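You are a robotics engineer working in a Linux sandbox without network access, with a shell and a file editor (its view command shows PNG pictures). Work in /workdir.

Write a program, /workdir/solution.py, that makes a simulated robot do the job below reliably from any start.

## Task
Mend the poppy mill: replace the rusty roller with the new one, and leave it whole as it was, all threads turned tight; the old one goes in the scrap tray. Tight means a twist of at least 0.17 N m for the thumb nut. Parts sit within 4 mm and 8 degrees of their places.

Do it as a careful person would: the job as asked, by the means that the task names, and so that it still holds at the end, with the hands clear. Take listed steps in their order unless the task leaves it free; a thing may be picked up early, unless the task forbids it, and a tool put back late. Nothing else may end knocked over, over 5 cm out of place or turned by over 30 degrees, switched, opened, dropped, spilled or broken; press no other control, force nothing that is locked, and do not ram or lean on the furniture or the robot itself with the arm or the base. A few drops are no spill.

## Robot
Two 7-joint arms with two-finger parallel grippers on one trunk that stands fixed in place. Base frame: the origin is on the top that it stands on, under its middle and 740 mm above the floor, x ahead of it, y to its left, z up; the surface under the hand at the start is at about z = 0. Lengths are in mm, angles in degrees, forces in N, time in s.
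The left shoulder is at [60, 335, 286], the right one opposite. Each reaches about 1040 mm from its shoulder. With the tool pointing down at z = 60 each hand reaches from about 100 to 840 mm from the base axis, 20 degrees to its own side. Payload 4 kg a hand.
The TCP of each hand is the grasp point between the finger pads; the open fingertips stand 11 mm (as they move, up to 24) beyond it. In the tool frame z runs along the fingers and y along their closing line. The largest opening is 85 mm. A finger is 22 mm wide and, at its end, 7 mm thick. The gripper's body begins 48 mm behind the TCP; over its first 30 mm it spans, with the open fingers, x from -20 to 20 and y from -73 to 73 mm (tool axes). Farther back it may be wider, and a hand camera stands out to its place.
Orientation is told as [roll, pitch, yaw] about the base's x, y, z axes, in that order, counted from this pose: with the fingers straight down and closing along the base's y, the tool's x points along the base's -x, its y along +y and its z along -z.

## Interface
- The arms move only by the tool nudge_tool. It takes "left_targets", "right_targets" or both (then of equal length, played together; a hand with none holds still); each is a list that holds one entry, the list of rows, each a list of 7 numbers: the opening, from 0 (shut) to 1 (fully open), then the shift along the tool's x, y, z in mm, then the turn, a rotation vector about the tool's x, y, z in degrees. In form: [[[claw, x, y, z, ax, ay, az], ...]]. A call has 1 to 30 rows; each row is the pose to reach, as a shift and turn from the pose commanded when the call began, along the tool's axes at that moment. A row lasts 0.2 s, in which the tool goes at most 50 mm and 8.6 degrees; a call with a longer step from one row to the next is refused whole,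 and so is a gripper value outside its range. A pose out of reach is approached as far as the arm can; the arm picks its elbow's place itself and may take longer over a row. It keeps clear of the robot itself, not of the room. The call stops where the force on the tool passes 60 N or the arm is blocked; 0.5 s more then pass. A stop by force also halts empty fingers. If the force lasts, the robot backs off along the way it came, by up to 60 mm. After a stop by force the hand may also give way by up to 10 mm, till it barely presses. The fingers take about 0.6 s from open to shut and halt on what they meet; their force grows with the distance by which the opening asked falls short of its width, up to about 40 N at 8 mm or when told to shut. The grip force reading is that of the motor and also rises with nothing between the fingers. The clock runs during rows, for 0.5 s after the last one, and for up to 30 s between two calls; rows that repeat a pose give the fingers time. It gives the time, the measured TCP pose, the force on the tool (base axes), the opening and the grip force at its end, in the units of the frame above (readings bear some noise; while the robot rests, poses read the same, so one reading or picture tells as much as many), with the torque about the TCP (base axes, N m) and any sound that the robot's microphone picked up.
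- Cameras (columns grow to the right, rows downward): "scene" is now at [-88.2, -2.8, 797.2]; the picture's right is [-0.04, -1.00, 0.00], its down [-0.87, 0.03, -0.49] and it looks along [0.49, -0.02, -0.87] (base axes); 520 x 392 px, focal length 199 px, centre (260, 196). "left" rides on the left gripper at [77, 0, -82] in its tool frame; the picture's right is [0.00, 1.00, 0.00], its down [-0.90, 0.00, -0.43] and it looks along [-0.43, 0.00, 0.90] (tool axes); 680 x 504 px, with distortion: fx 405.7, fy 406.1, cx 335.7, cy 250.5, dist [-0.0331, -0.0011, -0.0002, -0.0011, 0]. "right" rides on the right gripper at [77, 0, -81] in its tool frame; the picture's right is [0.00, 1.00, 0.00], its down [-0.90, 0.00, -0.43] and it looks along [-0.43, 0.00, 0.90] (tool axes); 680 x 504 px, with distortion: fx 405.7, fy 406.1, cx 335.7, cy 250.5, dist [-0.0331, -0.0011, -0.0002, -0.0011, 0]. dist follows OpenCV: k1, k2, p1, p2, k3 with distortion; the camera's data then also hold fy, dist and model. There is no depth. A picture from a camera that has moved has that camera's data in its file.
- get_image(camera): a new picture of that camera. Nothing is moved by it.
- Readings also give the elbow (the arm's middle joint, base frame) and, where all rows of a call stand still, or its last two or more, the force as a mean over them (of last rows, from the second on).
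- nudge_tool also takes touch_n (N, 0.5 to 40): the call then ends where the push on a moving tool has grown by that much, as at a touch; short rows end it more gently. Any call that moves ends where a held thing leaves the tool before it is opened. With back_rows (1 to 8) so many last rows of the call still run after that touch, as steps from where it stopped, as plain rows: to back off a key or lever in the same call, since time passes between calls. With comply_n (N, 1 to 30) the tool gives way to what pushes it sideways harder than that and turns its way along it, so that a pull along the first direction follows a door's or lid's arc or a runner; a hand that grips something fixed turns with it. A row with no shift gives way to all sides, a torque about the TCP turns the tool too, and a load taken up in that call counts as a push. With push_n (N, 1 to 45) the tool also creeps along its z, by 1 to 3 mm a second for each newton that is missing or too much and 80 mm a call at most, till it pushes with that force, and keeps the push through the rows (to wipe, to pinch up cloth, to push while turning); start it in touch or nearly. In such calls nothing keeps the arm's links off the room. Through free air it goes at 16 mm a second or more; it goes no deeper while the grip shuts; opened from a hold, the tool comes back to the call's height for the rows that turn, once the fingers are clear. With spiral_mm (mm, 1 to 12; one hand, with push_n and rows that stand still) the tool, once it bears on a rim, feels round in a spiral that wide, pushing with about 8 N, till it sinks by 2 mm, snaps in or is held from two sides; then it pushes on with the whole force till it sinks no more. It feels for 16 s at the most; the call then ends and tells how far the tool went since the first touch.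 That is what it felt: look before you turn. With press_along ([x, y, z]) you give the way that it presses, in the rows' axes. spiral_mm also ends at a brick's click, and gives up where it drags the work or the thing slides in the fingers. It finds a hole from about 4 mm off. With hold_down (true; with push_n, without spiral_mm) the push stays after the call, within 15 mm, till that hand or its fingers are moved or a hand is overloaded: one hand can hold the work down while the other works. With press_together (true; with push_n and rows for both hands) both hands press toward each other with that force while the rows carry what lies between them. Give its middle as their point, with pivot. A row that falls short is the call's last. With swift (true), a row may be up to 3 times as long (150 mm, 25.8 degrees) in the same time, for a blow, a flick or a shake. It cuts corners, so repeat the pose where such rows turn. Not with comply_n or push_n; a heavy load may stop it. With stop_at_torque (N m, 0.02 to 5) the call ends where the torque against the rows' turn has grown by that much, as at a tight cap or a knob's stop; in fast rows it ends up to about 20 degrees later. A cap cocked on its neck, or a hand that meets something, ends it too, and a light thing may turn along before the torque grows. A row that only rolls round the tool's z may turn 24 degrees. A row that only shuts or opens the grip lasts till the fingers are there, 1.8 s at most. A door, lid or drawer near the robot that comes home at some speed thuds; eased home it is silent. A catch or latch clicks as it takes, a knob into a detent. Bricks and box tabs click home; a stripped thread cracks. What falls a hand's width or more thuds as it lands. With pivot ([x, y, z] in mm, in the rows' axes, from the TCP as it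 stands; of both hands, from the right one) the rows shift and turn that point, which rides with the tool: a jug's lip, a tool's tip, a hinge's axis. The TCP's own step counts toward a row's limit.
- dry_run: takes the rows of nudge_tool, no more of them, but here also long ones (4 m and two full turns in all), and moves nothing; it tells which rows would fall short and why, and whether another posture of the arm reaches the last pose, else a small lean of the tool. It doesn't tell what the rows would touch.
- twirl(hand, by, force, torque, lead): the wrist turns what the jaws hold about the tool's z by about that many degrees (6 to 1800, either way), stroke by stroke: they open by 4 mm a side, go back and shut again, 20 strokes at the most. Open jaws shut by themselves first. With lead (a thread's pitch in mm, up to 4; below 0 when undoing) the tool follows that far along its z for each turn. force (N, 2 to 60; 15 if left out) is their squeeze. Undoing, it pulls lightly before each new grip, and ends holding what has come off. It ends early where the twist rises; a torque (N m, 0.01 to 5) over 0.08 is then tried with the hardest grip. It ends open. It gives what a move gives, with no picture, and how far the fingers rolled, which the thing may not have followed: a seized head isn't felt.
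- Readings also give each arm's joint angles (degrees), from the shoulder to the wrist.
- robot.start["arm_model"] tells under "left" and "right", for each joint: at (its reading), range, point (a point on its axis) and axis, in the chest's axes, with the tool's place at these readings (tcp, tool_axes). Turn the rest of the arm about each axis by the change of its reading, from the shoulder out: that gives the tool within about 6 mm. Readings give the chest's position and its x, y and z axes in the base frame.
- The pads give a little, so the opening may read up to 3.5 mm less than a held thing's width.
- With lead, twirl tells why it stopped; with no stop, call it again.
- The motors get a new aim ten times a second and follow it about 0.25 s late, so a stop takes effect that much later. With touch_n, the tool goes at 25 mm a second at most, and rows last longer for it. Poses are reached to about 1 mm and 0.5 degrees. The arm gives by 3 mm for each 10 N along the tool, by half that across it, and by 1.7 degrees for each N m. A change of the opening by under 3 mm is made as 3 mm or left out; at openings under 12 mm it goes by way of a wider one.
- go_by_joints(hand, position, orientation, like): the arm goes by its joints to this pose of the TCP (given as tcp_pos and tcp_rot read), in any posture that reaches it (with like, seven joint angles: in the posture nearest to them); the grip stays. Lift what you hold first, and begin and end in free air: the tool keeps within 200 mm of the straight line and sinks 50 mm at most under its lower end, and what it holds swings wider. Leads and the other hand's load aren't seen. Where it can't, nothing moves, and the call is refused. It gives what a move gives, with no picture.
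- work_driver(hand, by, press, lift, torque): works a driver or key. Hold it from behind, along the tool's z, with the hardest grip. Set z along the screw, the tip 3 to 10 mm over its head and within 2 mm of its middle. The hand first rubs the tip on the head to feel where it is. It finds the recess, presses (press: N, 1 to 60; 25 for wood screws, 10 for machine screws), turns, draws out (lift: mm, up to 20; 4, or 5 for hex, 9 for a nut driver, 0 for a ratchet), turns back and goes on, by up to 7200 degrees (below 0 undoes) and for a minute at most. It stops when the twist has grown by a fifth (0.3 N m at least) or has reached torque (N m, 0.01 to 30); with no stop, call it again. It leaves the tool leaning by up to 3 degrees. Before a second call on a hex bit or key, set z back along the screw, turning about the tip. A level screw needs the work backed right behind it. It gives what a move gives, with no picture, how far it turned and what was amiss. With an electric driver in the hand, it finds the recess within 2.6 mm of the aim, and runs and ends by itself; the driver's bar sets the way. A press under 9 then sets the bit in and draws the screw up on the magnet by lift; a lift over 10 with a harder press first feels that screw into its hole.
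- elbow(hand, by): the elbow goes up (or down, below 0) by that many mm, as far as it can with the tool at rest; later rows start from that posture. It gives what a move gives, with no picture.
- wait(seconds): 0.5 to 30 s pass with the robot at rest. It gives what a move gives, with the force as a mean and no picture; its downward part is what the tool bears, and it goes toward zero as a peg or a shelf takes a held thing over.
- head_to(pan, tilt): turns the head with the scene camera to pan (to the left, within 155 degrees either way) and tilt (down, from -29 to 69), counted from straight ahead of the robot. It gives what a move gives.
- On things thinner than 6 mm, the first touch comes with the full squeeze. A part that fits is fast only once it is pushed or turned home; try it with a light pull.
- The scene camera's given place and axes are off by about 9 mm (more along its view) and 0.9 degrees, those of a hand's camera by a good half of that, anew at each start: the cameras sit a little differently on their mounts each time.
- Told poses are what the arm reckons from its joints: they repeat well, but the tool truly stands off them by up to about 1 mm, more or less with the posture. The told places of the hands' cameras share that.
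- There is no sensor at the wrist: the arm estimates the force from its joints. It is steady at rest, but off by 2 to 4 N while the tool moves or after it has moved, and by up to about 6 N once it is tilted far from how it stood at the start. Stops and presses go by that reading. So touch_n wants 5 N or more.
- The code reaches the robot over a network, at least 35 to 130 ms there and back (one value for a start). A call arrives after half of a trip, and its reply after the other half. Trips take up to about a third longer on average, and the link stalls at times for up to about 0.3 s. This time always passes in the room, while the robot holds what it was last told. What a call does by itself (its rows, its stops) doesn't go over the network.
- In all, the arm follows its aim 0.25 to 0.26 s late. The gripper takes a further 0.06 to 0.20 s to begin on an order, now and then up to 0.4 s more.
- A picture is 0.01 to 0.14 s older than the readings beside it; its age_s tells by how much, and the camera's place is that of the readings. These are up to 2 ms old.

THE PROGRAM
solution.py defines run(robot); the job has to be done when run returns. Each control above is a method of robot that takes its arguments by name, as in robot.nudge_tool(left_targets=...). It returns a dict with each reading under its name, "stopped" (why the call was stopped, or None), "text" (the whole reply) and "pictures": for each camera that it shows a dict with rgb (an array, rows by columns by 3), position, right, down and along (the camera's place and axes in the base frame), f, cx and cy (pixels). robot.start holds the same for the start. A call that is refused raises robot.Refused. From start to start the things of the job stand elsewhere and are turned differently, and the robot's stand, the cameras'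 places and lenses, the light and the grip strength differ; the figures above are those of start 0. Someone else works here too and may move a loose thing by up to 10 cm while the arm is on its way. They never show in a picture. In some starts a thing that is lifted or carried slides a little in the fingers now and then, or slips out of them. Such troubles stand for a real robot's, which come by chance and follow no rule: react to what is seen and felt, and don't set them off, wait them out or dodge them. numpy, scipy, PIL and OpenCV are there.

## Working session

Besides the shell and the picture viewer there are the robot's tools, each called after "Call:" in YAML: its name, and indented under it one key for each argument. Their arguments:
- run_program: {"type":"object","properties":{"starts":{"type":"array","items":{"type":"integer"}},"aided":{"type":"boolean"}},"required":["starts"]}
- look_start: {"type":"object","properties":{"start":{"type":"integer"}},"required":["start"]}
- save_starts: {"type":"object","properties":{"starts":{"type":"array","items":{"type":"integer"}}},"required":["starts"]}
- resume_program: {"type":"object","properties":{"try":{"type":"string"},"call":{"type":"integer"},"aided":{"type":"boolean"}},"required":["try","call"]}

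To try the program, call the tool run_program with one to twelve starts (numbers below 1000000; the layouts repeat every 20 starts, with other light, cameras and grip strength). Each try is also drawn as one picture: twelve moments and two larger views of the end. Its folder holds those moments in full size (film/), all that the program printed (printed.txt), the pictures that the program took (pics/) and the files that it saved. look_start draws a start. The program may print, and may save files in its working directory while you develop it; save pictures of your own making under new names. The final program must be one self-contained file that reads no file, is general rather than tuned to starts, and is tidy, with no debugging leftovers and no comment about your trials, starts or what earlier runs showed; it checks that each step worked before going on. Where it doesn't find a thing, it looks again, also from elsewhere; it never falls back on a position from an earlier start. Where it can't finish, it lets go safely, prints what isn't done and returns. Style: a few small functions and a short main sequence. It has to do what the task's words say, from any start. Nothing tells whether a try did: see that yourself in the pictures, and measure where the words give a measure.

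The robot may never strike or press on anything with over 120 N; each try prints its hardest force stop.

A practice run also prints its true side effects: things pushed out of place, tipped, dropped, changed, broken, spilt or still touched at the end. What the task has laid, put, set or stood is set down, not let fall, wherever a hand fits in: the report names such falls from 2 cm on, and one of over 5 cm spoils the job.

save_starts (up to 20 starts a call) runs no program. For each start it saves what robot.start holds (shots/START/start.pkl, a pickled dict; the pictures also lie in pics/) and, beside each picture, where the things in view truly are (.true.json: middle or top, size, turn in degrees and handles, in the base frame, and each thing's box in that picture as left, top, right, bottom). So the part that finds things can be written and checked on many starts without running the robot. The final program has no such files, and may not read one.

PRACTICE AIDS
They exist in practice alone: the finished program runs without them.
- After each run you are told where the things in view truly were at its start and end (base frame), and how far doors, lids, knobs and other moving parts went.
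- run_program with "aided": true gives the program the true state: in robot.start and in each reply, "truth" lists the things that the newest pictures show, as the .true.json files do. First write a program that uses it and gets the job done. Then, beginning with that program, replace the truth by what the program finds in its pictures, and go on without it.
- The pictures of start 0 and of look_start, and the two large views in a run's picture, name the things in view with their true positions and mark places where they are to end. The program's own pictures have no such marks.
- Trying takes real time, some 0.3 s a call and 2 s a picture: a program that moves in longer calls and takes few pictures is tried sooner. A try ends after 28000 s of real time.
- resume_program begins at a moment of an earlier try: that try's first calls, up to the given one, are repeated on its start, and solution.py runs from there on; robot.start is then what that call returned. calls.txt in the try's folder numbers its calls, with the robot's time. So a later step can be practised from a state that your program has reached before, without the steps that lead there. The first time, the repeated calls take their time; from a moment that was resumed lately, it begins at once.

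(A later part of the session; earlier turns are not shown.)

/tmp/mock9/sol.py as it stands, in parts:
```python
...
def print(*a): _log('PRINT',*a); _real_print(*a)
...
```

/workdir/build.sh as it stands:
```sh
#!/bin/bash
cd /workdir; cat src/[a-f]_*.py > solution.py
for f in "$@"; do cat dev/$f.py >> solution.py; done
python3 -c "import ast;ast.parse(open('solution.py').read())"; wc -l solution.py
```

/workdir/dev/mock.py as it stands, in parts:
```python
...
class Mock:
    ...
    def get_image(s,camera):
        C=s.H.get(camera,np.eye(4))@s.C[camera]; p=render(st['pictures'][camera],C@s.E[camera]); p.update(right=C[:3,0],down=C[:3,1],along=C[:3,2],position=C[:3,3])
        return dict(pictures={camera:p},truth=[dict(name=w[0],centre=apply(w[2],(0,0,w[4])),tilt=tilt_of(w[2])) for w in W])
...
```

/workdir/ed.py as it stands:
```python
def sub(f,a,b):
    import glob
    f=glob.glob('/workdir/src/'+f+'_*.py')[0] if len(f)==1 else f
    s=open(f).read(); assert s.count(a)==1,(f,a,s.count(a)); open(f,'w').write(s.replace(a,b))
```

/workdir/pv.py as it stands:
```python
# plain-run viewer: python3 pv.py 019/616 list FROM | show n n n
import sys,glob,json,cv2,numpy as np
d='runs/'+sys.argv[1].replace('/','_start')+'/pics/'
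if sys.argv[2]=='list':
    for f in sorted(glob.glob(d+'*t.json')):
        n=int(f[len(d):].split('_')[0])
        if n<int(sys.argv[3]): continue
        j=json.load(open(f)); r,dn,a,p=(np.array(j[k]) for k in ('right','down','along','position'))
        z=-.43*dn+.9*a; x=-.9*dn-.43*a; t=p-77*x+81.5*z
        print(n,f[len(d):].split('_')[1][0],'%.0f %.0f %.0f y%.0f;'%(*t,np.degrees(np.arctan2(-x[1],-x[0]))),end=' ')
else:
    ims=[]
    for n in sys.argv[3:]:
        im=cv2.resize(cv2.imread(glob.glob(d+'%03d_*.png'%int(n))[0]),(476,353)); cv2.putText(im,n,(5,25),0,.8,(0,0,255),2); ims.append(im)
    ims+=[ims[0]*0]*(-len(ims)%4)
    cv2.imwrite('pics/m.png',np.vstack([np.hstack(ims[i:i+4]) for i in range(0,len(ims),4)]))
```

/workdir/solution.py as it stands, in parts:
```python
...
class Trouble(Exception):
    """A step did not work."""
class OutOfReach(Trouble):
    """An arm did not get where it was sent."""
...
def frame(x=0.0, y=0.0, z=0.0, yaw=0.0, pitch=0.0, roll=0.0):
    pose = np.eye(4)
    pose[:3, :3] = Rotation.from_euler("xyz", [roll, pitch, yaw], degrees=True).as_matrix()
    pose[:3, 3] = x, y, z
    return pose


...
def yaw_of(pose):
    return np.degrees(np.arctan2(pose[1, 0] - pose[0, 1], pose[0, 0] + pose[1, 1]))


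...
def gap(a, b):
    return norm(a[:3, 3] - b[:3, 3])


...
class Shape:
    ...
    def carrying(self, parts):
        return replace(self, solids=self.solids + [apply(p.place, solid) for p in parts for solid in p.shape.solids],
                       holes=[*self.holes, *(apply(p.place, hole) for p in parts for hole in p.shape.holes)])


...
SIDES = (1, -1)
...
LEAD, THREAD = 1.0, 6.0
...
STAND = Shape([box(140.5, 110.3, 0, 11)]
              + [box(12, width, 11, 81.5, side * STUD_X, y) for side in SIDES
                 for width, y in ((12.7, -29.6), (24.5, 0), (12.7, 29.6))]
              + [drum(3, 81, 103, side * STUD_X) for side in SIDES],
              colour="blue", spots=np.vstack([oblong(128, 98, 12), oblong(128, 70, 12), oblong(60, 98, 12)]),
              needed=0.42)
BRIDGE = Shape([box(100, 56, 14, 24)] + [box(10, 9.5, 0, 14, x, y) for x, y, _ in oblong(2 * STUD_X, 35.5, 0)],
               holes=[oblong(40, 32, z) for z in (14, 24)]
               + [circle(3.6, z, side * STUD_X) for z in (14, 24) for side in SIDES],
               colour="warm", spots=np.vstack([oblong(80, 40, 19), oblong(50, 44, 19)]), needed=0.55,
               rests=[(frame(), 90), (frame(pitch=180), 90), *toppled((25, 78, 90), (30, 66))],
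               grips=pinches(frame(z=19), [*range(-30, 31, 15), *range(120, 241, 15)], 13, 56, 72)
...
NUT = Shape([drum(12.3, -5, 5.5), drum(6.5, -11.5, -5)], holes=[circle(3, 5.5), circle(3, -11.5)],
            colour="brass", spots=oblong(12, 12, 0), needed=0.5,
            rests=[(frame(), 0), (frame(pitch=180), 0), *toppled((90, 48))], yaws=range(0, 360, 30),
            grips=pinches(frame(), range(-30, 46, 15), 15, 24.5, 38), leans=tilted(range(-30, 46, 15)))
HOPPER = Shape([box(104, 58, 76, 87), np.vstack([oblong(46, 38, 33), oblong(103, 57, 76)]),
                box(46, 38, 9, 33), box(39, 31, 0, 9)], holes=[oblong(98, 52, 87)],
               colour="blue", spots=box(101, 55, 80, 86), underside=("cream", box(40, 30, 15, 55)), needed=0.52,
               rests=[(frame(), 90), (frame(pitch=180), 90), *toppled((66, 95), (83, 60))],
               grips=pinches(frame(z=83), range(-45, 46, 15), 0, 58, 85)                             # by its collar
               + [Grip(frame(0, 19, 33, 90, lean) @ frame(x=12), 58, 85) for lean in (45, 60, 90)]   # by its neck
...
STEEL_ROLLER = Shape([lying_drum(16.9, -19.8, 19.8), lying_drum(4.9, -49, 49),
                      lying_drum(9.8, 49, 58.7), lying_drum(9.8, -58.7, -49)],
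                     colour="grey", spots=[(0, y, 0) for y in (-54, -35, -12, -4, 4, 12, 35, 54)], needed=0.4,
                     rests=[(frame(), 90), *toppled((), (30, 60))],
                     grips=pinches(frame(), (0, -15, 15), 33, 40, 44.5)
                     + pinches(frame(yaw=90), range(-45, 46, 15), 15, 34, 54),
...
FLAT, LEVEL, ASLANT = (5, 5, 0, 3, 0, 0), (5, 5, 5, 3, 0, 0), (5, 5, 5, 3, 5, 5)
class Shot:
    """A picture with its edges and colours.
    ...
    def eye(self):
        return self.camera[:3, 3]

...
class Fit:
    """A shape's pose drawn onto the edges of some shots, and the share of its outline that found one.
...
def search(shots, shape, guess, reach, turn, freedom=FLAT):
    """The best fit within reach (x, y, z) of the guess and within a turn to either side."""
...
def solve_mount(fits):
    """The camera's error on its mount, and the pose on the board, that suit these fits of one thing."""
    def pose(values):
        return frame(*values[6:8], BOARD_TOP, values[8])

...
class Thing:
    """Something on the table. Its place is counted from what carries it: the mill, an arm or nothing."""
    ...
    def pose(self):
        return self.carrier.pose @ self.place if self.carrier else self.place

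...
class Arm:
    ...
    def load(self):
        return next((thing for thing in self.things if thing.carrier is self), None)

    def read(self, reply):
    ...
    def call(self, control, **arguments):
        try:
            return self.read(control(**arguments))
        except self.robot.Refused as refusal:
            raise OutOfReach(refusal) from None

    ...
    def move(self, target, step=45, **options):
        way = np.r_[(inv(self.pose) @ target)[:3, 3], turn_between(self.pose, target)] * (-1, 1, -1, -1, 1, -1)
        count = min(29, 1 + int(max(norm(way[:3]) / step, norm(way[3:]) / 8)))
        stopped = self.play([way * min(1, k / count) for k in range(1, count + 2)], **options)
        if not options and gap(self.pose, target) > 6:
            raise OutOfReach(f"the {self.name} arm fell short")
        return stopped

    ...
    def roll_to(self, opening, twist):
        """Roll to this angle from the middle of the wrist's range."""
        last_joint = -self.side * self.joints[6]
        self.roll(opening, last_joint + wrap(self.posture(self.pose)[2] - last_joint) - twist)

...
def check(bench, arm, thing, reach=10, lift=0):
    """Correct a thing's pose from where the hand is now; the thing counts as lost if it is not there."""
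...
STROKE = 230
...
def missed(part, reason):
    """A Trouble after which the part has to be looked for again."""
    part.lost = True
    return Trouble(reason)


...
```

```bash
cd /workdir && python3 - <<'E'
from ed import sub
sub('e','''        if not options and gap(self.pose, target) > 6:
            raise OutOfReach(f"the {self.name} arm fell short")
        return stopped
''','''        if not options:
            self.confirm(target, 12)
        return stopped
''')
sub('e','''                self.move(target)

    def roll(''','''                self.move(target)
        self.confirm(target, 6)

    def confirm(self, target, leeway):
        if gap(self.pose, target) > leeway:
            raise OutOfReach(f"the {self.name} arm fell short")

    def roll(''')
sub('f','''    check(bench, arm, bench.mill)
    check(bench, arm, part)
    if gap(part.place, part.seat) > 3.5:
        raise Trouble("it does not sit in its place")
''','''    part.place = part.seat
    check(bench, arm, bench.mill)
    check(bench, arm, part)
    if gap(part.place, part.seat) > 3.5:
        raise missed(part, "it does not sit in its place")
''')
E
./build.sh; cat > t_seat.py <<'E'
# the seat check, from the seat as its guess, on the saved pictures of 019/616
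import json
exec(open('/workdir/solution.py').read())
def pic(n,h):
    b='/workdir/runs/019_start616/pics/%03d_%s'%(n,h); p=json.load(open(b+'.json')); p['rgb']=cv2.imread(b+'.png')[...,::-1]; return p
import glob
mill=Thing('mill',STAND,frame(266,-103,14,-109))
parts=[Thing('h',HOPPER,frame(z=83),mill),Thing('b',BRIDGE,frame(z=68),mill)]+[Thing('n',NUT,frame(s*41,0,103.5),mill) for s in SIDES]+[Thing('r',STEEL_ROLLER,frame(0,s*17.5,62,90),mill) for s in SIDES]
shape=STAND.carrying(parts); M={}
for h,sl in (('left',slice(2,6)),('right',slice(2,6))):
    ns=sorted(int(f.split('/')[-1][:3]) for f in glob.glob('/workdir/runs/019_start616/pics/*_%s.png'%h))[sl]
    shots=[Shot(pic(n,h),np.eye(4)) for n in ns]; fits=[search([s],shape,frame(266,-103,14,-109),(24,24,12),3,LEVEL) for s in shots]
    for _ in range(4):
        M[h],P=solve_mount([f for f in fits if f.support>.42])
        for s in shots: s.camera=s.told@M[h]
        fits=[Fit([s],shape,P,ASLANT) for s in shots]
for n,h in ((513,'right'),(537,'left'),(564,'right'),(588,'right'),(731,'right')):
    m=search([Shot(pic(n,h),M[h])],shape,frame(267,-107,14,-109),(10,10,0),6); mill.place=m.pose
    f=search([Shot(pic(n+1,h),M[h],[(p.shape,p.pose) for p in parts[1:]])],HOPPER,parts[0].pose,(10,10,0),6)
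    print(n,'mill %.2f'%m.support,m.pose[:2,3].round(1),'hopper %.2f gap %.1f'%(f.support,gap(f.pose,parts[0].pose)))
E
python3 t_seat.py & (timeout 280 python3 dev/mock.py 16 11 | tail -4 | cut -c1-330); wait
```

```text
1233 solution.py
513 mill 0.89 [ 266.7 -107.4] hopper 0.99 gap 0.2
537 mill 0.74 [ 266.9 -106.1] hopper 0.99 gap 0.6
564 mill 0.89 [ 265.7 -107.5] hopper 0.97 gap 0.2
588 mill 0.41 [ 266.7 -107.4] hopper 0.49 gap 7.8
731 mill 0.83 [ 266.8 -107.9] hopper 0.96 gap 0.1
On the way to install the new roller: the new roller is not where it was
On the way to install the hopper: it did not come up with the hand
The mill is mended, and the rusty roller is in the scrap tray.
16 END [('bridge', '-0 0 68 -0'), ('hopper', '-0 0 83 -0'), ('mb nut', '41 0 104 109'), ('mb nut', '-41 0 104 109'), ('roller', '0 -17 62 90')] rusty 0 0 21 90
```

```bash
cd /workdir && ./build.sh && cp -r src src_020
```

```text
1233 solution.py
```

Call:
run_program:
  starts: [624,625,626,627,628,629,630,631,632,633,634,636]

```text
start 624: the program ran to its end; ended at 1248 s after 569 calls; force stops 0; side effects: none; picture: runs/020_start624/film.png
truly, at the start (base frame, mm): poppy mill stand middle [376.0, -76.0, 66.0], turned -100.0 degrees; crank roller middle [389.0, -101.0, 64.0], turned -100.0 degrees; roller middle [365.0, 290.0, 31.0], turned -138.0 degrees; bearing bridge middle [376.0, -76.0, 94.0], turned -100.0 degrees; poppy hopper middle [376.0, -76.0, 141.0], turned -100.0 degrees; thumb nut middle [383.0, -36.0, 114.0], turned -100.0 degrees; thumb nut middle [368.0, -116.0, 114.0], turned -100.0 degrees; rusty roller middle [358.0, -73.0, 76.0], turned -100.0 degrees; scrap tray top [354.0, -296.0, 18.0], turned -90.0 degrees; scrap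 tray middle [354.0, -296.0, 25.0], turned -90.0 degrees; poppy mill board middle [354.0, -31.0, 17.0], turned -90.0 degrees; poppy mill leaflet middle [635.0, 0.0, 133.0], turned -90.0 degrees
truly, at the end (base frame, mm): poppy mill stand middle [382.0, -92.0, 66.0], turned -109.0 degrees; crank roller middle [389.0, -118.0, 64.0], turned -109.0 degrees; roller middle [365.0, -87.0, 76.0], turned -109.0 degrees; bearing bridge middle [383.0, -93.0, 94.0], turned -109.0 degrees; poppy hopper middle [382.0, -92.0, 140.0], turned -110.0 degrees; thumb nut middle [396.0, -53.0, 114.0], turned -104.0 degrees; rusty roller middle [350.0, -296.0, 35.0], turned -90.0 degrees; scrap tray top [355.0, -296.0, 18.0], turned -90.0 degrees; scrap tray middle [355.0, -296.0, 25.0], turned -90.0 degrees
On the way to install the thumb nut: it does not get tight
On the way to install the thumb nut: the mill is not where it was
The mill is mended, and the rusty roller is in the scrap tray.

start 625: the program ran to its end; ended at 910 s after 422 calls; force stops 0; side effects: none; picture: runs/020_start625/film.png
truly, at the start (base frame, mm): poppy mill stand middle [378.0, 24.0, 66.0], turned -84.0 degrees; crank roller middle [398.0, 3.0, 64.0], turned -84.0 degrees; roller middle [256.0, 202.0, 31.0], turned 77.0 degrees; bearing bridge middle [378.0, 24.0, 94.0], turned -84.0 degrees; poppy hopper middle [378.0, 24.0, 141.0], turned -84.0 degrees; thumb nut middle [374.0, 64.0, 114.0], turned -84.0 degrees; thumb nut middle [382.0, -17.0, 114.0], turned -84.0 degrees; rusty roller middle [360.0, 22.0, 76.0], turned -84.0 degrees; scrap tray top [301.0, -226.0, 18.0], turned -91.0 degrees; poppy mill leaflet middle [585.0, 50.0, 133.0], turned -90.0 degrees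; scrap tray middle [301.0, -226.0, 25.0], turned -91.0 degrees; poppy mill board middle [304.0, 39.0, 17.0], turned -91.0 degrees
truly, at the end (base frame, mm): poppy mill stand middle [377.0, 23.0, 66.0], turned -85.0 degrees; crank roller middle [397.0, 2.0, 64.0], turned -85.0 degrees; roller middle [359.0, 21.0, 76.0], turned 95.0 degrees; bearing bridge middle [378.0, 23.0, 94.0], turned -85.0 degrees; poppy hopper middle [378.0, 22.0, 140.0], turned -85.0 degrees; rusty roller middle [296.0, -227.0, 35.0], turned -91.0 degrees; scrap tray top [301.0, -227.0, 18.0], turned -91.0 degrees; scrap tray middle [301.0, -227.0, 25.0], turned -91.0 degrees
The mill is mended, and the rusty roller is in the scrap tray.

start 626: the program ran to its end; ended at 941 s after 443 calls; force stops 0; side effects: none; picture: runs/020_start626/film.png
truly, at the start (base frame, mm): poppy mill stand middle [277.0, -53.0, 66.0], turned -108.0 degrees; crank roller middle [287.0, -79.0, 64.0], turned -108.0 degrees; roller middle [321.0, 251.0, 31.0], turned 170.0 degrees; bearing bridge middle [277.0, -53.0, 94.0], turned -108.0 degrees; poppy hopper middle [277.0, -53.0, 141.0], turned -108.0 degrees; thumb nut middle [265.0, -92.0, 114.0], turned -108.0 degrees; rusty roller middle [260.0, -47.0, 76.0], turned -108.0 degrees; scrap tray top [331.0, -344.0, 18.0], turned -91.0 degrees; poppy mill leaflet middle [624.0, -83.0, 133.0], turned -89.0 degrees; poppy mill board middle [334.0, -79.0, 17.0], turned -91.0 degrees; scrap tray middle [331.0, -344.0, 25.0], turned -91.0 degrees
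truly, at the end (base frame, mm): poppy mill stand middle [276.0, -54.0, 66.0], turned -108.0 degrees; crank roller middle [286.0, -81.0, 64.0], turned -108.0 degrees; roller middle [259.0, -49.0, 76.0], turned 72.0 degrees; bearing bridge middle [276.0, -54.0, 94.0], turned -108.0 degrees; poppy hopper middle [275.0, -55.0, 140.0], turned -108.0 degrees; thumb nut middle [288.0, -15.0, 114.0], turned -124.0 degrees; rusty roller middle [325.0, -345.0, 35.0], turned -91.0 degrees; scrap tray top [331.0, -344.0, 18.0], turned -91.0 degrees; scrap tray middle [331.0, -344.0, 25.0], turned -91.0 degrees
The mill is mended, and the rusty roller is in the scrap tray.

start 627: the program ran to its end; ended at 1100 s after 512 calls; force stops 0; side effects: none; picture: runs/020_start627/film.png
truly, at the start (base frame, mm): poppy mill stand middle [266.0, 10.0, 66.0], turned -106.0 degrees; crank roller middle [277.0, -17.0, 64.0], turned -106.0 degrees; roller middle [414.0, 249.0, 31.0], turned -54.0 degrees; bearing bridge middle [266.0, 10.0, 94.0], turned -106.0 degrees; poppy hopper middle [266.0, 10.0, 141.0], turned -106.0 degrees; rusty roller middle [249.0, 14.0, 76.0], turned -106.0 degrees; scrap tray top [337.0, -297.0, 18.0], turned -89.0 degrees; poppy mill leaflet middle [633.0, 8.0, 133.0], turned -90.0 degrees; poppy mill board middle [334.0, -32.0, 17.0], turned -89.0 degrees; scrap tray middle [337.0, -297.0, 25.0], turned -89.0 degrees
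truly, at the end (base frame, mm): poppy mill stand middle [265.0, 8.0, 66.0], turned -106.0 degrees; crank roller middle [276.0, -19.0, 64.0], turned -106.0 degrees; roller middle [248.0, 12.0, 76.0], turned -106.0 degrees; bearing bridge middle [265.0, 9.0, 94.0], turned -107.0 degrees; poppy hopper middle [266.0, 9.0, 140.0], turned -106.0 degrees; rusty roller middle [342.0, -296.0, 35.0], turned -90.0 degrees; scrap tray top [337.0, -297.0, 18.0], turned -89.0 degrees; scrap tray middle [337.0, -297.0, 25.0], turned -89.0 degrees
On the way to park the thumb nut: it slipped out of the fingers
The mill is mended, and the rusty roller is in the scrap tray.

start 628: the program ran to its end; ended at 999 s after 439 calls; force stops 0; side effects: none; picture: runs/020_start628/film.png
truly, at the start (base frame, mm): poppy mill stand middle [346.0, -15.0, 66.0], turned -106.0 degrees; crank roller middle [357.0, -41.0, 64.0], turned -106.0 degrees; roller middle [382.0, 283.0, 31.0], turned 73.0 degrees; bearing bridge middle [346.0, -15.0, 94.0], turned -106.0 degrees; poppy hopper middle [346.0, -15.0, 141.0], turned -106.0 degrees; thumb nut middle [357.0, 25.0, 114.0], turned -106.0 degrees; thumb nut middle [335.0, -54.0, 114.0], turned -106.0 degrees; rusty roller middle [329.0, -10.0, 76.0], turned -106.0 degrees; scrap tray top [314.0, -261.0, 18.0], turned -92.0 degrees; poppy mill leaflet middle [624.0, -55.0, 133.0], turned -89.0 degrees; scrap tray middle [314.0, -261.0, 25.0], turned -92.0 degrees; poppy mill board middle [325.0, 4.0, 17.0], turned -92.0 degrees
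truly, at the end (base frame, mm): poppy mill stand middle [346.0, -17.0, 66.0], turned -106.0 degrees; crank roller middle [357.0, -43.0, 64.0], turned -106.0 degrees; roller middle [328.0, -13.0, 76.0], turned 74.0 degrees; bearing bridge middle [347.0, -17.0, 94.0], turned -106.0 degrees; poppy hopper middle [346.0, -17.0, 140.0], turned -106.0 degrees; thumb nut middle [357.0, 23.0, 114.0], turned -117.0 degrees; thumb nut middle [335.0, -56.0, 114.0], turned -121.0 degrees; rusty roller middle [309.0, -261.0, 35.0], turned -93.0 degrees; scrap tray top [314.0, -261.0, 18.0], turned -92.0 degrees; scrap tray middle [314.0, -261.0, 25.0], turned -92.0 degrees
The mill is mended, and the rusty roller is in the scrap tray.

start 629: the program ran to its end; ended at 1398 s after 577 calls; force stops 0; side effects: none; picture: runs/020_start629/film.png
truly, at the start (base frame, mm): poppy mill stand middle [343.0, -100.0, 66.0], turned -110.0 degrees; crank roller middle [351.0, -127.0, 64.0], turned -110.0 degrees; roller middle [313.0, 212.0, 31.0], turned -100.0 degrees; bearing bridge middle [343.0, -100.0, 94.0], turned -110.0 degrees; poppy hopper middle [343.0, -100.0, 141.0], turned -110.0 degrees; thumb nut middle [357.0, -62.0, 114.0], turned -110.0 degrees; thumb nut middle [328.0, -139.0, 114.0], turned -110.0 degrees; rusty roller middle [326.0, -94.0, 76.0], turned -110.0 degrees; scrap tray top [360.0, -315.0, 18.0], turned -90.0 degrees; scrap tray middle [360.0, -315.0, 25.0], turned -90.0 degrees; poppy mill leaflet middle [635.0, -50.0, 133.0], turned -90.0 degrees; poppy mill board middle [360.0, -50.0, 17.0], turned -90.0 degrees
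truly, at the end (base frame, mm): poppy mill stand middle [340.0, -101.0, 66.0], turned -111.0 degrees; crank roller middle [348.0, -128.0, 64.0], turned -111.0 degrees; roller middle [323.0, -94.0, 76.0], turned -111.0 degrees; bearing bridge middle [339.0, -100.0, 94.0], turned -111.0 degrees; poppy hopper middle [339.0, -99.0, 140.0], turned -111.0 degrees; thumb nut middle [354.0, -62.0, 114.0], turned -124.0 degrees; thumb nut middle [325.0, -139.0, 114.0], turned -122.0 degrees; rusty roller middle [366.0, -315.0, 35.0], turned -90.0 degrees; scrap tray top [360.0, -315.0, 18.0], turned -90.0 degrees; scrap tray middle [360.0, -315.0, 25.0], turned -90.0 degrees
On the way to park the hopper: it slipped out of the fingers
On the way to park the hopper: it slipped out of the fingers
On the way to park the hopper: the hopper is not where it was
The mill is mended, and the rusty roller is in the scrap tray.

start 630: the program ran to its end; ended at 1128 s after 530 calls; force stops 0; side effects: none; picture: runs/020_start630/film.png
truly, at the start (base frame, mm): poppy mill stand middle [397.0, -30.0, 66.0], turned -63.0 degrees; crank roller middle [423.0, -42.0, 64.0], turned -63.0 degrees; roller middle [429.0, 136.0, 31.0], turned -170.0 degrees; bearing bridge middle [397.0, -30.0, 94.0], turned -63.0 degrees; poppy hopper middle [397.0, -30.0, 141.0], turned -63.0 degrees; thumb nut middle [378.0, 7.0, 114.0], turned -63.0 degrees; thumb nut middle [415.0, -66.0, 114.0], turned -63.0 degrees; rusty roller middle [381.0, -38.0, 76.0], turned -63.0 degrees; scrap tray top [313.0, -351.0, 18.0], turned -94.0 degrees; scrap tray middle [313.0, -351.0, 25.0], turned -94.0 degrees; poppy mill leaflet middle [635.0, -100.0, 133.0], turned -90.0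 degrees; poppy mill board middle [331.0, -86.0, 17.0], turned -94.0 degrees
truly, at the end (base frame, mm): poppy mill stand middle [395.0, -30.0, 66.0], turned -63.0 degrees; crank roller middle [421.0, -43.0, 64.0], turned -63.0 degrees; roller middle [380.0, -38.0, 76.0], turned 117.0 degrees; bearing bridge middle [395.0, -31.0, 94.0], turned -63.0 degrees; poppy hopper middle [395.0, -32.0, 140.0], turned -63.0 degrees; thumb nut middle [377.0, 6.0, 114.0], turned -53.0 degrees; thumb nut middle [414.0, -67.0, 114.0], turned -77.0 degrees; rusty roller middle [310.0, -351.0, 35.0], turned -94.0 degrees; scrap tray top [313.0, -351.0, 18.0], turned -94.0 degrees; scrap tray middle [313.0, -351.0, 25.0], turned -94.0 degrees
On the way to install the hopper: it slipped out of the fingers
The mill is mended, and the rusty roller is in the scrap tray.

start 631: the program ran to its end; ended at 903 s after 435 calls; force stops 0; side effects: none; picture: runs/020_start631/film.png
truly, at the start (base frame, mm): poppy mill stand middle [302.0, -93.0, 66.0], turned -50.0 degrees; crank roller middle [330.0, -99.0, 64.0], turned -50.0 degrees; roller middle [331.0, 310.0, 31.0], turned -3.0 degrees; bearing bridge middle [302.0, -93.0, 94.0], turned -50.0 degrees; poppy hopper middle [302.0, -93.0, 141.0], turned -50.0 degrees; thumb nut middle [276.0, -62.0, 114.0], turned -50.0 degrees; thumb nut middle [328.0, -125.0, 114.0], turned -50.0 degrees; rusty roller middle [289.0, -105.0, 76.0], turned -50.0 degrees; scrap tray top [301.0, -283.0, 18.0], turned -90.0 degrees; poppy mill leaflet middle [586.0, -65.0, 133.0], turned -91.0 degrees; scrap tray middle [301.0, -283.0, 25.0], turned -90.0 degrees; poppy mill board middle [300.0, -18.0, 17.0],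 turned -90.0 degrees
truly, at the end (base frame, mm): poppy mill stand middle [300.0, -94.0, 66.0], turned -51.0 degrees; crank roller middle [328.0, -100.0, 64.0], turned -51.0 degrees; roller middle [286.0, -105.0, 76.0], turned -50.0 degrees; bearing bridge middle [301.0, -95.0, 94.0], turned -50.0 degrees; poppy hopper middle [300.0, -95.0, 140.0], turned -51.0 degrees; thumb nut middle [274.0, -63.0, 114.0], turned -62.0 degrees; thumb nut middle [326.0, -126.0, 114.0], turned -69.0 degrees; rusty roller middle [298.0, -283.0, 35.0], turned -89.0 degrees; scrap tray top [301.0, -283.0, 18.0], turned -90.0 degrees; scrap tray middle [301.0, -283.0, 25.0], turned -90.0 degrees
The mill is mended, and the rusty roller is in the scrap tray.

start 632: the program ran to its end; ended at 947 s after 434 calls; force stops 0; side effects: none; picture: runs/020_start632/film.png
truly, at the start (base frame, mm): poppy mill stand middle [275.0, -22.0, 66.0], turned -44.0 degrees; crank roller middle [303.0, -25.0, 64.0], turned -44.0 degrees; roller middle [350.0, 319.0, 31.0], turned 110.0 degrees; bearing bridge middle [275.0, -22.0, 94.0], turned -44.0 degrees; poppy hopper middle [275.0, -22.0, 141.0], turned -44.0 degrees; thumb nut middle [245.0, 6.0, 114.0], turned -44.0 degrees; rusty roller middle [263.0, -35.0, 76.0], turned -44.0 degrees; scrap tray top [310.0, -215.0, 18.0], turned -90.0 degrees; poppy mill leaflet middle [585.0, 50.0, 133.0], turned -90.0 degrees; scrap tray middle [310.0, -215.0, 25.0], turned -90.0 degrees; poppy mill board middle [310.0, 50.0, 17.0], turned -90.0 degrees
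truly, at the end (base frame, mm): poppy mill stand middle [275.0, -24.0, 66.0], turned -43.0 degrees; crank roller middle [303.0, -27.0, 64.0], turned -43.0 degrees; roller middle [262.0, -37.0, 76.0], turned -43.0 degrees; bearing bridge middle [275.0, -24.0, 94.0], turned -43.0 degrees; poppy hopper middle [275.0, -24.0, 140.0], turned -43.0 degrees; thumb nut middle [245.0, 4.0, 114.0], turned -26.0 degrees; thumb nut middle [304.0, -52.0, 114.0], turned -57.0 degrees; rusty roller middle [305.0, -215.0, 35.0], turned -90.0 degrees; scrap tray top [310.0, -215.0, 18.0], turned -90.0 degrees
The mill is mended, and the rusty roller is in the scrap tray.

start 633: the program ran to its end; ended at 977 s after 432 calls; force stops 0; side effects: none; picture: runs/020_start633/film.png
truly, at the start (base frame, mm): poppy mill stand middle [252.0, 135.0, 66.0], turned -65.0 degrees; crank roller middle [278.0, 122.0, 64.0], turned -65.0 degrees; roller middle [386.0, 361.0, 31.0], turned -113.0 degrees; bearing bridge middle [252.0, 135.0, 94.0], turned -65.0 degrees; poppy hopper middle [252.0, 135.0, 141.0], turned -65.0 degrees; thumb nut middle [269.0, 98.0, 114.0], turned -65.0 degrees; rusty roller middle [236.0, 127.0, 76.0], turned -65.0 degrees; scrap tray top [315.0, -128.0, 18.0], turned -91.0 degrees; scrap tray middle [315.0, -128.0, 25.0], turned -91.0 degrees; poppy mill leaflet middle [623.0, 92.0, 133.0], turned -86.0 degrees; poppy mill board middle [321.0, 137.0, 17.0], turned -91.0 degrees
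truly, at the end (base frame, mm): poppy mill stand middle [251.0, 134.0, 66.0], turned -65.0 degrees; crank roller middle [277.0, 121.0, 64.0], turned -65.0 degrees; roller middle [235.0, 128.0, 76.0], turned -66.0 degrees; bearing bridge middle [251.0, 134.0, 94.0], turned -66.0 degrees; poppy hopper middle [250.0, 134.0, 140.0], turned -65.0 degrees; thumb nut middle [268.0, 97.0, 114.0], turned -83.0 degrees; rusty roller middle [326.0, -128.0, 35.0], turned -91.0 degrees; scrap tray top [315.0, -128.0, 18.0], turned -91.0 degrees
The mill is mended, and the rusty roller is in the scrap tray.

start 634: the program ran to its end; ended at 1073 s after 445 calls; force stops 0; side effects: none; picture: runs/020_start634/film.png
truly, at the start (base frame, mm): poppy mill stand middle [365.0, -59.0, 66.0], turned -59.0 degrees; crank roller middle [392.0, -69.0, 64.0], turned -59.0 degrees; roller middle [337.0, 202.0, 33.0], turned -93.0 degrees; bearing bridge middle [365.0, -59.0, 94.0], turned -59.0 degrees; poppy hopper middle [365.0, -59.0, 141.0], turned -59.0 degrees; thumb nut middle [344.0, -24.0, 114.0], turned -59.0 degrees; thumb nut middle [386.0, -94.0, 114.0], turned -59.0 degrees; rusty roller middle [350.0, -68.0, 76.0], turned -59.0 degrees; scrap tray top [310.0, -297.0, 18.0], turned -93.0 degrees; scrap tray middle [310.0, -297.0, 25.0], turned -93.0 degrees; poppy mill leaflet middle [635.0, -50.0, 133.0], turned -90.0 degrees; poppy mill board middle [324.0, -32.0, 17.0], turned -93.0 degrees
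truly, at the end (base frame, mm): poppy mill stand middle [364.0, -59.0, 66.0], turned -59.0 degrees; crank roller middle [391.0, -69.0, 64.0], turned -59.0 degrees; roller middle [348.0, -68.0, 76.0], turned -59.0 degrees; bearing bridge middle [365.0, -59.0, 94.0], turned -59.0 degrees; poppy hopper middle [364.0, -60.0, 140.0], turned -59.0 degrees; thumb nut middle [343.0, -24.0, 114.0], turned -46.0 degrees; rusty roller middle [306.0, -297.0, 35.0], turned -93.0 degrees; scrap tray top [310.0, -297.0, 18.0], turned -93.0 degrees; scrap tray middle [310.0, -297.0, 25.0], turned -93.0 degrees
The mill is mended, and the rusty roller is in the scrap tray.

start 636: the program ran to its end; ended at 1197 s after 482 calls; force stops 0; side effects: none; picture: runs/020_start636/film.png
truly, at the start (base frame, mm): poppy mill stand middle [266.0, -103.0, 66.0], turned -109.0 degrees; crank roller middle [276.0, -131.0, 64.0], turned -109.0 degrees; roller middle [370.0, 189.0, 31.0], turned -103.0 degrees; bearing bridge middle [266.0, -103.0, 94.0], turned -109.0 degrees; poppy hopper middle [266.0, -103.0, 141.0], turned -109.0 degrees; thumb nut middle [253.0, -142.0, 114.0], turned -109.0 degrees; rusty roller middle [249.0, -98.0, 76.0], turned -109.0 degrees; scrap tray top [330.0, -326.0, 18.0], turned -88.0 degrees; poppy mill leaflet middle [634.0, -57.0, 133.0], turned -89.0 degrees; scrap tray middle [330.0, -326.0, 25.0], turned -88.0 degrees; poppy mill board middle [321.0, -61.0, 17.0], turned -88.0 degrees
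truly, at the end (base frame, mm): poppy mill stand middle [266.0, -102.0, 66.0], turned -108.0 degrees; crank roller middle [276.0, -129.0, 64.0], turned -108.0 degrees; roller middle [250.0, -96.0, 76.0], turned 72.0 degrees; bearing bridge middle [266.0, -102.0, 94.0], turned -108.0 degrees; poppy hopper middle [266.0, -102.0, 140.0], turned -108.0 degrees; rusty roller middle [335.0, -326.0, 35.0], turned -88.0 degrees; scrap tray top [330.0, -326.0, 18.0], turned -88.0 degrees; scrap tray middle [330.0, -326.0, 25.0], turned -88.0 degrees
On the way to install the new roller: it slipped out of the fingers
The mill is mended, and the rusty roller is in the scrap tray.
```

```bash
cd /workdir; python3 pv.py 020/624 list 315; echo; grep -B1 twirl runs/020_start624/calls.txt | tr '\n' ';'; echo; for d in runs/019_start* runs/020_start*; do echo -n "${d##*start}:$(grep -c twirl $d/calls.txt) "; done
```

```text
319 r 280 143 97 y-91; 322 r 280 142 47 y-91; 329 r 378 -76 170 y-100; 330 r 377 -76 170 y-100; 337 r 377 -77 166 y-100; 338 r 377 -77 165 y-100; 343 r 399 80 91 y-120; 346 r 399 80 42 y-115; 356 r 385 -36 194 y-130; 357 r 385 -36 195 y-130; 363 r 385 -36 189 y-131; 364 r 385 -36 189 y-131; 369 r 385 -36 139 y-137; 419 r 385 -36 189 y-166; 422 r 401 -58 281 y-141; 424 r 397 -53 190 y-144; 425 r 397 -54 190 y-144; 430 r 399 -52 139 y-144; 480 r 397 -54 193 y-109; 481 r 397 -54 193 y-109; 487 r 398 -55 188 y-109; 488 r 398 -55 188 y-109; 493 r 398 -53 140 y-109; 530 r 397 -52 188 y-149; 531 r 397 -52 188 y-149; 535 r 249 31 91 y-120; 540 r 249 31 42 y-126; 549 r 371 -130 195 y-139; 550 r 371 -130 195 y-139; 557 r 371 -130 189 y-139; 558 r 371 -130 189 y-139; 563 r 370 -131 139 y-139; 594 r 369 -131 187 y165; 595 r 369 -131 187 y165; 600 r 466 -300 148 y-91; 605 r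 465 -300 98 y-91; 612 r 382 -93 236 y-109; 613 r 382 -93 235 y-109; 620 r 382 -93 231 y-110; 621 r 382 -93 231 y-110; 
356 686.4 s nudge_tool;357 742.8 s twirl;--;359 745.6 s nudge_tool;360 760.3 s twirl;--;362 762.7 s nudge_tool;363 777.0 s twirl;--;365 779.3 s nudge_tool;366 794.0 s twirl;--;368 797.3 s nudge_tool;369 799.7 s twirl;--;476 1032.5 s nudge_tool;477 1049.9 s twirl;--;538 1170.4 s nudge_tool;539 1203.5 s twirl;
612:2 613:2 614:2 615:2 616:2 617:2 618:2 619:3 620:3 621:2 622:2 623:2 624:7 625:2 626:2 627:2 628:2 629:2 630:2 631:2 632:2 633:2 634:4 636:4 
```

```bash
cd /workdir && python3 pv.py 020/624 show 346 356 363 369 419 424 430 480 487 493 530 594; sed -n 338,372p runs/020_start624/calls.txt | sed 's/nudge_tool/n/' | tr '\n' ';'; for s in 020_start634 020_start636 019_start619 019_start620; do echo; grep -B1 twirl runs/$s/calls.txt | sed 's/nudge_tool/n/' | tr '\n' ';'; done; echo; grep -h twirl runs/01[3-8]_start*/log.txt | grep -v "torque asked" | sed 's/ J [-0-9 ]*/ /' | cut -c1-220
```

```text
338 634.7 s n;339 638.6 s n;340 642.7 s n;341 643.7 s n;342 647.5 s n;343 651.3 s n;344 652.3 s n;345 656.3 s n;346 659.9 s n;347 660.9 s n;348 664.9 s n;349 668.6 s n;350 669.5 s n;351 673.4 s n;352 677.2 s n;353 678.1 s n;354 682.0 s n;355 685.4 s n;356 686.4 s n;357 742.8 s twirl;358 744.5 s n;359 745.6 s n;360 760.3 s twirl;361 761.7 s n;362 762.7 s n;363 777.0 s twirl;364 778.4 s n;365 779.3 s n;366 794.0 s twirl;367 795.5 s n;368 797.3 s n;369 799.7 s twirl;370 801.0 s n;371 807.9 s go_by_joints;372 808.8 s n;
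349 704.3 s n;350 737.5 s twirl;--;408 858.1 s n;409 939.6 s twirl;--;411 943.4 s n;412 1009.6 s twirl;--;414 1013.8 s n;415 1025.5 s twirl;
385 750.6 s n;386 817.3 s twirl;--;388 821.5 s n;389 884.6 s twirl;--;391 890.4 s n;392 967.6 s twirl;--;449 1080.5 s n;450 1151.1 s twirl;
337 681.0 s n;338 744.0 s twirl;--;340 748.7 s n;341 791.8 s twirl;--;398 912.4 s n;399 943.8 s twirl;
347 686.2 s n;348 717.7 s twirl;--;409 832.7 s n;410 892.1 s twirl;--;412 898.0 s n;413 928.6 s twirl;
#356 t755 r twirl > 236.7 173.6 136.8 | -0.1 -0.1 -179.8 o 37.1 F -1 0 1 fingers rolled: 320.0 strokes: 4 stopped: it turns too hard, or the strokes slip, at about 0.38 N m
#402 t907 r twirl > 303.6 -73.5 137.2 | 0.1 -0.2 90.9 o 37.1 F -2 -2 -1 fingers rolled: 527.0 strokes: 9
#413 t1020 r twirl > 289.4 -13.9 135.8 | 0.1 0.7 94.1 o 36.4 F 2 -0 -1 fingers rolled: 561.0 strokes: 9
#352 t781 r twirl > 276.0 50.9 134.0 | 0.3 -0.1 -81.8 o 37.2 F 1 -1 0 fingers rolled: 563.0 strokes: 10
```

View /workdir/pics/m.png

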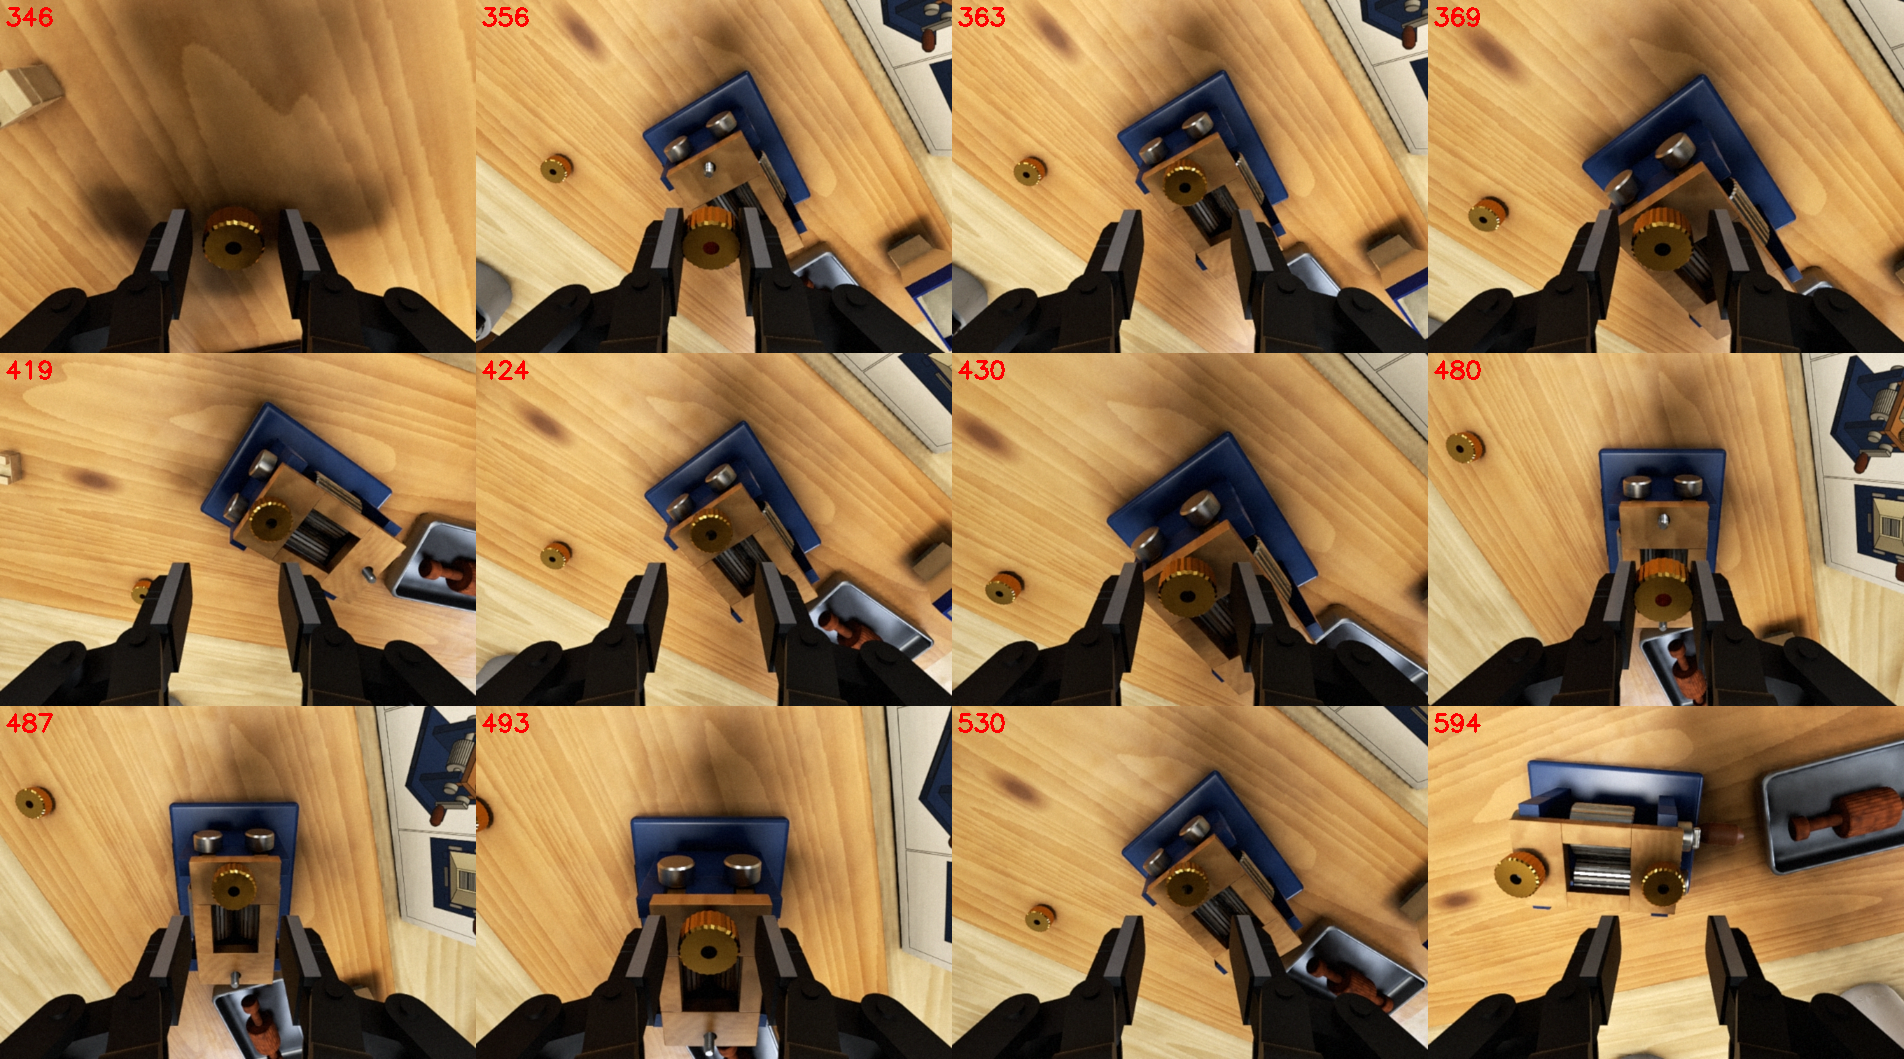

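```bash
cd /workdir && cp solution.py final_020.py && cat > dev/tw.py <<'E'


def run(robot):
    arm = Arm(robot, "right", [])
    spot = arm.pose.copy()
    for k in range(5):
        r = arm.call(robot.twirl, hand="right", by=720, force=20, torque=0.4, lead=LEAD)
        print(k, r["time_s"], r["right_tcp_pos"], r["right_opening"], r["right_wrist_force"], [l for l in r["text"].split("\n") if not l.startswith(("left_", "right_", "chest", "head", "time_s", "truth"))])
        print("  ", [(t["name"], t["centre"], t["yaw"]) for t in robot.get_image(camera="right").get("truth", []) if t["name"] in ("poppy mill stand", "thumb nut")])
        arm.roll_to(38, 0.7 * STROKE / 2)
        arm.move(frame(*spot[:3, 3], yaw_of(arm.pose)))
E
./build.sh tw
```

```text
1244 solution.py
```

Call:
resume_program:
  try: "020_start624"
  call: 356
  aided: true

```text
start 624: the program ran to its end; ended at 814 s after 20 calls; force stops 0; side effects: none; picture: runs/021_start624/film.png
truly, at the start (base frame, mm): poppy mill stand middle [376.0, -76.0, 66.0], turned -100.0 degrees; crank roller middle [389.0, -101.0, 64.0], turned -100.0 degrees; roller middle [365.0, 290.0, 31.0], turned -138.0 degrees; bearing bridge middle [376.0, -76.0, 94.0], turned -100.0 degrees; poppy hopper middle [376.0, -76.0, 141.0], turned -100.0 degrees; thumb nut middle [383.0, -36.0, 114.0], turned -100.0 degrees; thumb nut middle [368.0, -116.0, 114.0], turned -100.0 degrees; rusty roller middle [358.0, -73.0, 76.0], turned -100.0 degrees; scrap tray top [354.0, -296.0, 18.0], turned -90.0 degrees; scrap tray middle [354.0, -296.0, 25.0], turned -90.0 degrees; poppy mill board middle [354.0, -31.0, 17.0], turned -90.0 degrees; poppy mill leaflet middle [635.0, 0.0, 133.0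], turned -90.0 degrees
truly, at the end (base frame, mm): poppy mill stand middle [383.0, -92.0, 66.0], turned -108.0 degrees; crank roller middle [391.0, -119.0, 64.0], turned -108.0 degrees; roller middle [366.0, -88.0, 76.0], turned -108.0 degrees; bearing bridge middle [383.0, -93.0, 94.0], turned -108.0 degrees; poppy hopper middle [465.0, -300.0, 58.0], turned -91.0 degrees; thumb nut middle [396.0, -53.0, 114.0], turned -111.0 degrees; thumb nut middle [247.0, 31.0, 23.0], turned -42.0 degrees; rusty roller middle [349.0, -296.0, 35.0], turned -90.0 degrees; scrap tray top [355.0, -296.0, 18.0], turned -90.0 degrees; poppy mill board middle [354.0, -31.0, 17.0], turned -90.0 degrees; poppy mill leaflet middle [635.0, 0.0, 133.0], turned -90.0 degrees; scrap tray middle [355.0, -296.0, 25.0], turned -90.0 degrees
0 742.8 [385.3, -31.8, 134.0] 0.0 [0.7, -0.1, -1.4] ['fingers rolled: 540.0', 'strokes: 5', 'stopped: the grip shut on nothing']
   [('poppy mill stand', [383.0, -92.0, 66.0], -108.0), ('thumb nut', [396.0, -53.0, 114.0], -111.0), ('thumb nut', [247.0, 31.0, 23.0], -42.0)]
1 760.6 [383.0, -33.8, 133.4] 0.0 [1.7, -0.4, 0.0] ['fingers rolled: 11.0', 'strokes: 1', 'stopped: the grip shut on nothing']
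   [('poppy mill stand', [383.0, -92.0, 66.0], -108.0), ('thumb nut', [396.0, -53.0, 114.0], -111.0), ('thumb nut', [247.0, 31.0, 23.0], -42.0)]
2 777.9 [383.2, -33.9, 134.3] 0.0 [2.4, 0.7, 0.2] ['fingers rolled: 11.0', 'strokes: 1', 'stopped: the grip shut on nothing']
   [('poppy mill stand', [383.0, -92.0, 66.0], -108.0), ('thumb nut', [396.0, -53.0, 114.0], -111.0), ('thumb nut', [247.0, 31.0, 23.0], -42.0)]
3 795.0 [382.7, -34.0, 133.5] 0.0 [0.4, -0.6, -0.4] ['fingers rolled: 11.0', 'strokes: 1', 'stopped: the grip shut on nothing']
   [('poppy mill stand', [383.0, -92.0, 66.0], -108.0), ('thumb nut', [396.0, -53.0, 114.0], -111.0), ('thumb nut', [247.0, 31.0, 23.0], -42.0)]
4 812.0 [382.5, -34.0, 133.2] 0.0 [2.3, 0.6, -0.2] ['fingers rolled: 11.0', 'strokes: 1', 'stopped: the grip shut on nothing']
   [('poppy mill stand', [383.0, -92.0, 66.0], -108.0), ('thumb nut', [396.0, -53.0, 114.0], -111.0), ('thumb nut', [247.0, 31.0, 23.0], -42.0)]
```

```bash
cd /workdir && cp final_020.py solution.py
```

```text
(no output)
```

```bash
cd /workdir && python3 - <<'E'
import glob,cv2,numpy as np
ims=[]
for d in sorted(glob.glob('runs/020_start*')):
    C=[l.split()[-1] for l in open(d+'/calls.txt') if l.strip()]
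    last=max(i for i,c in enumerate(C) if c=='twirl'); k=C[:last].count('get_image')
    f=sorted(p for p in glob.glob(d+'/pics/*.png') if '/000_' not in p)[k]
    im=cv2.resize(cv2.imread(f)[40:400,100:585],(476,353)); cv2.putText(im,d[-3:],(5,25),0,.8,(0,0,255),2); ims.append(im)
cv2.imwrite('pics/m.png',np.vstack([np.hstack(ims[i:i+4]) for i in range(0,12,4)]))
E
cmp solution.py runs/020_start624/solution.py && echo "solution.py is the file tested in run 020"; grep -c "def run" solution.py; grep -n -i "truth\|pickle\|open(\|debug\|trial" solution.py; grep -n "#" solution.py | grep -v -- "-----" | cut -c1-130
```

```text
solution.py is the file tested in run 020
1
132:    holes: tuple = ()                   # their outlines
134:    spots: tuple = ()                   # points that show this colour
135:    underside: tuple = ()               # another colour and its points, for views from below those spots
136:    needed: float = 0.45                # the share of its outline that has to be seen
137:    rests: tuple = ((frame(), 90),)     # the ways in which it can lie, each with a turn to either side
138:    yaws: tuple = (0, 180)              # the turns that leave it looking the same
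140:    leans: tuple = ()                   # the ways in which the hand may lean to set it right
231:                   *pinches(frame(side * 30, 0, 19, pitch=side * 90), range(-45, 46, 15), 13, 56, 72),  # near an end
232:                   *pinches(frame(0, side * 22, 19, roll=-side * 90), (-30, 0, 30), 13, 10, 28),        # by its edge
233:                   *pinches(frame(side * 35, 0, 19, 90), (0, 180), 13, 30, 44))],                       # by its hole
243:               grips=pinches(frame(z=83), range(-45, 46, 15), 0, 58, 85)                             # by its collar
244:               + [Grip(frame(0, 19, 33, 90, lean) @ frame(x=12), 58, 85) for lean in (45, 60, 90)]   # by its neck
245:               + pinches(frame(z=10), (135, 150), 0, 58, 85),                                        # by its spout
256:MOUNTS = Shape([box(3000, 3000, -100, 0), drum(50, 0, 800, -110)]       # the table, the head's pole, the arms' feet
393:        self.shares = 1 / crowd[cell]    # edges that fall together in the picture count once
560:        self.done = None    # the last step that was finished with it
561:        self.turns = 0      # by which it is short of being tight
562:        self.alarms = 0     # how often it has seemed to be gone
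586:        self.aim, self.misses = self.home, []   # where it was sent last, and where it was sent in vain
846:        pose = bench.mill.pose @ ON_ROLLERS     # the one place that is still to be looked at
1206:                    arm.load.lost = True    # it is parked, and the other arm gets its chance
```

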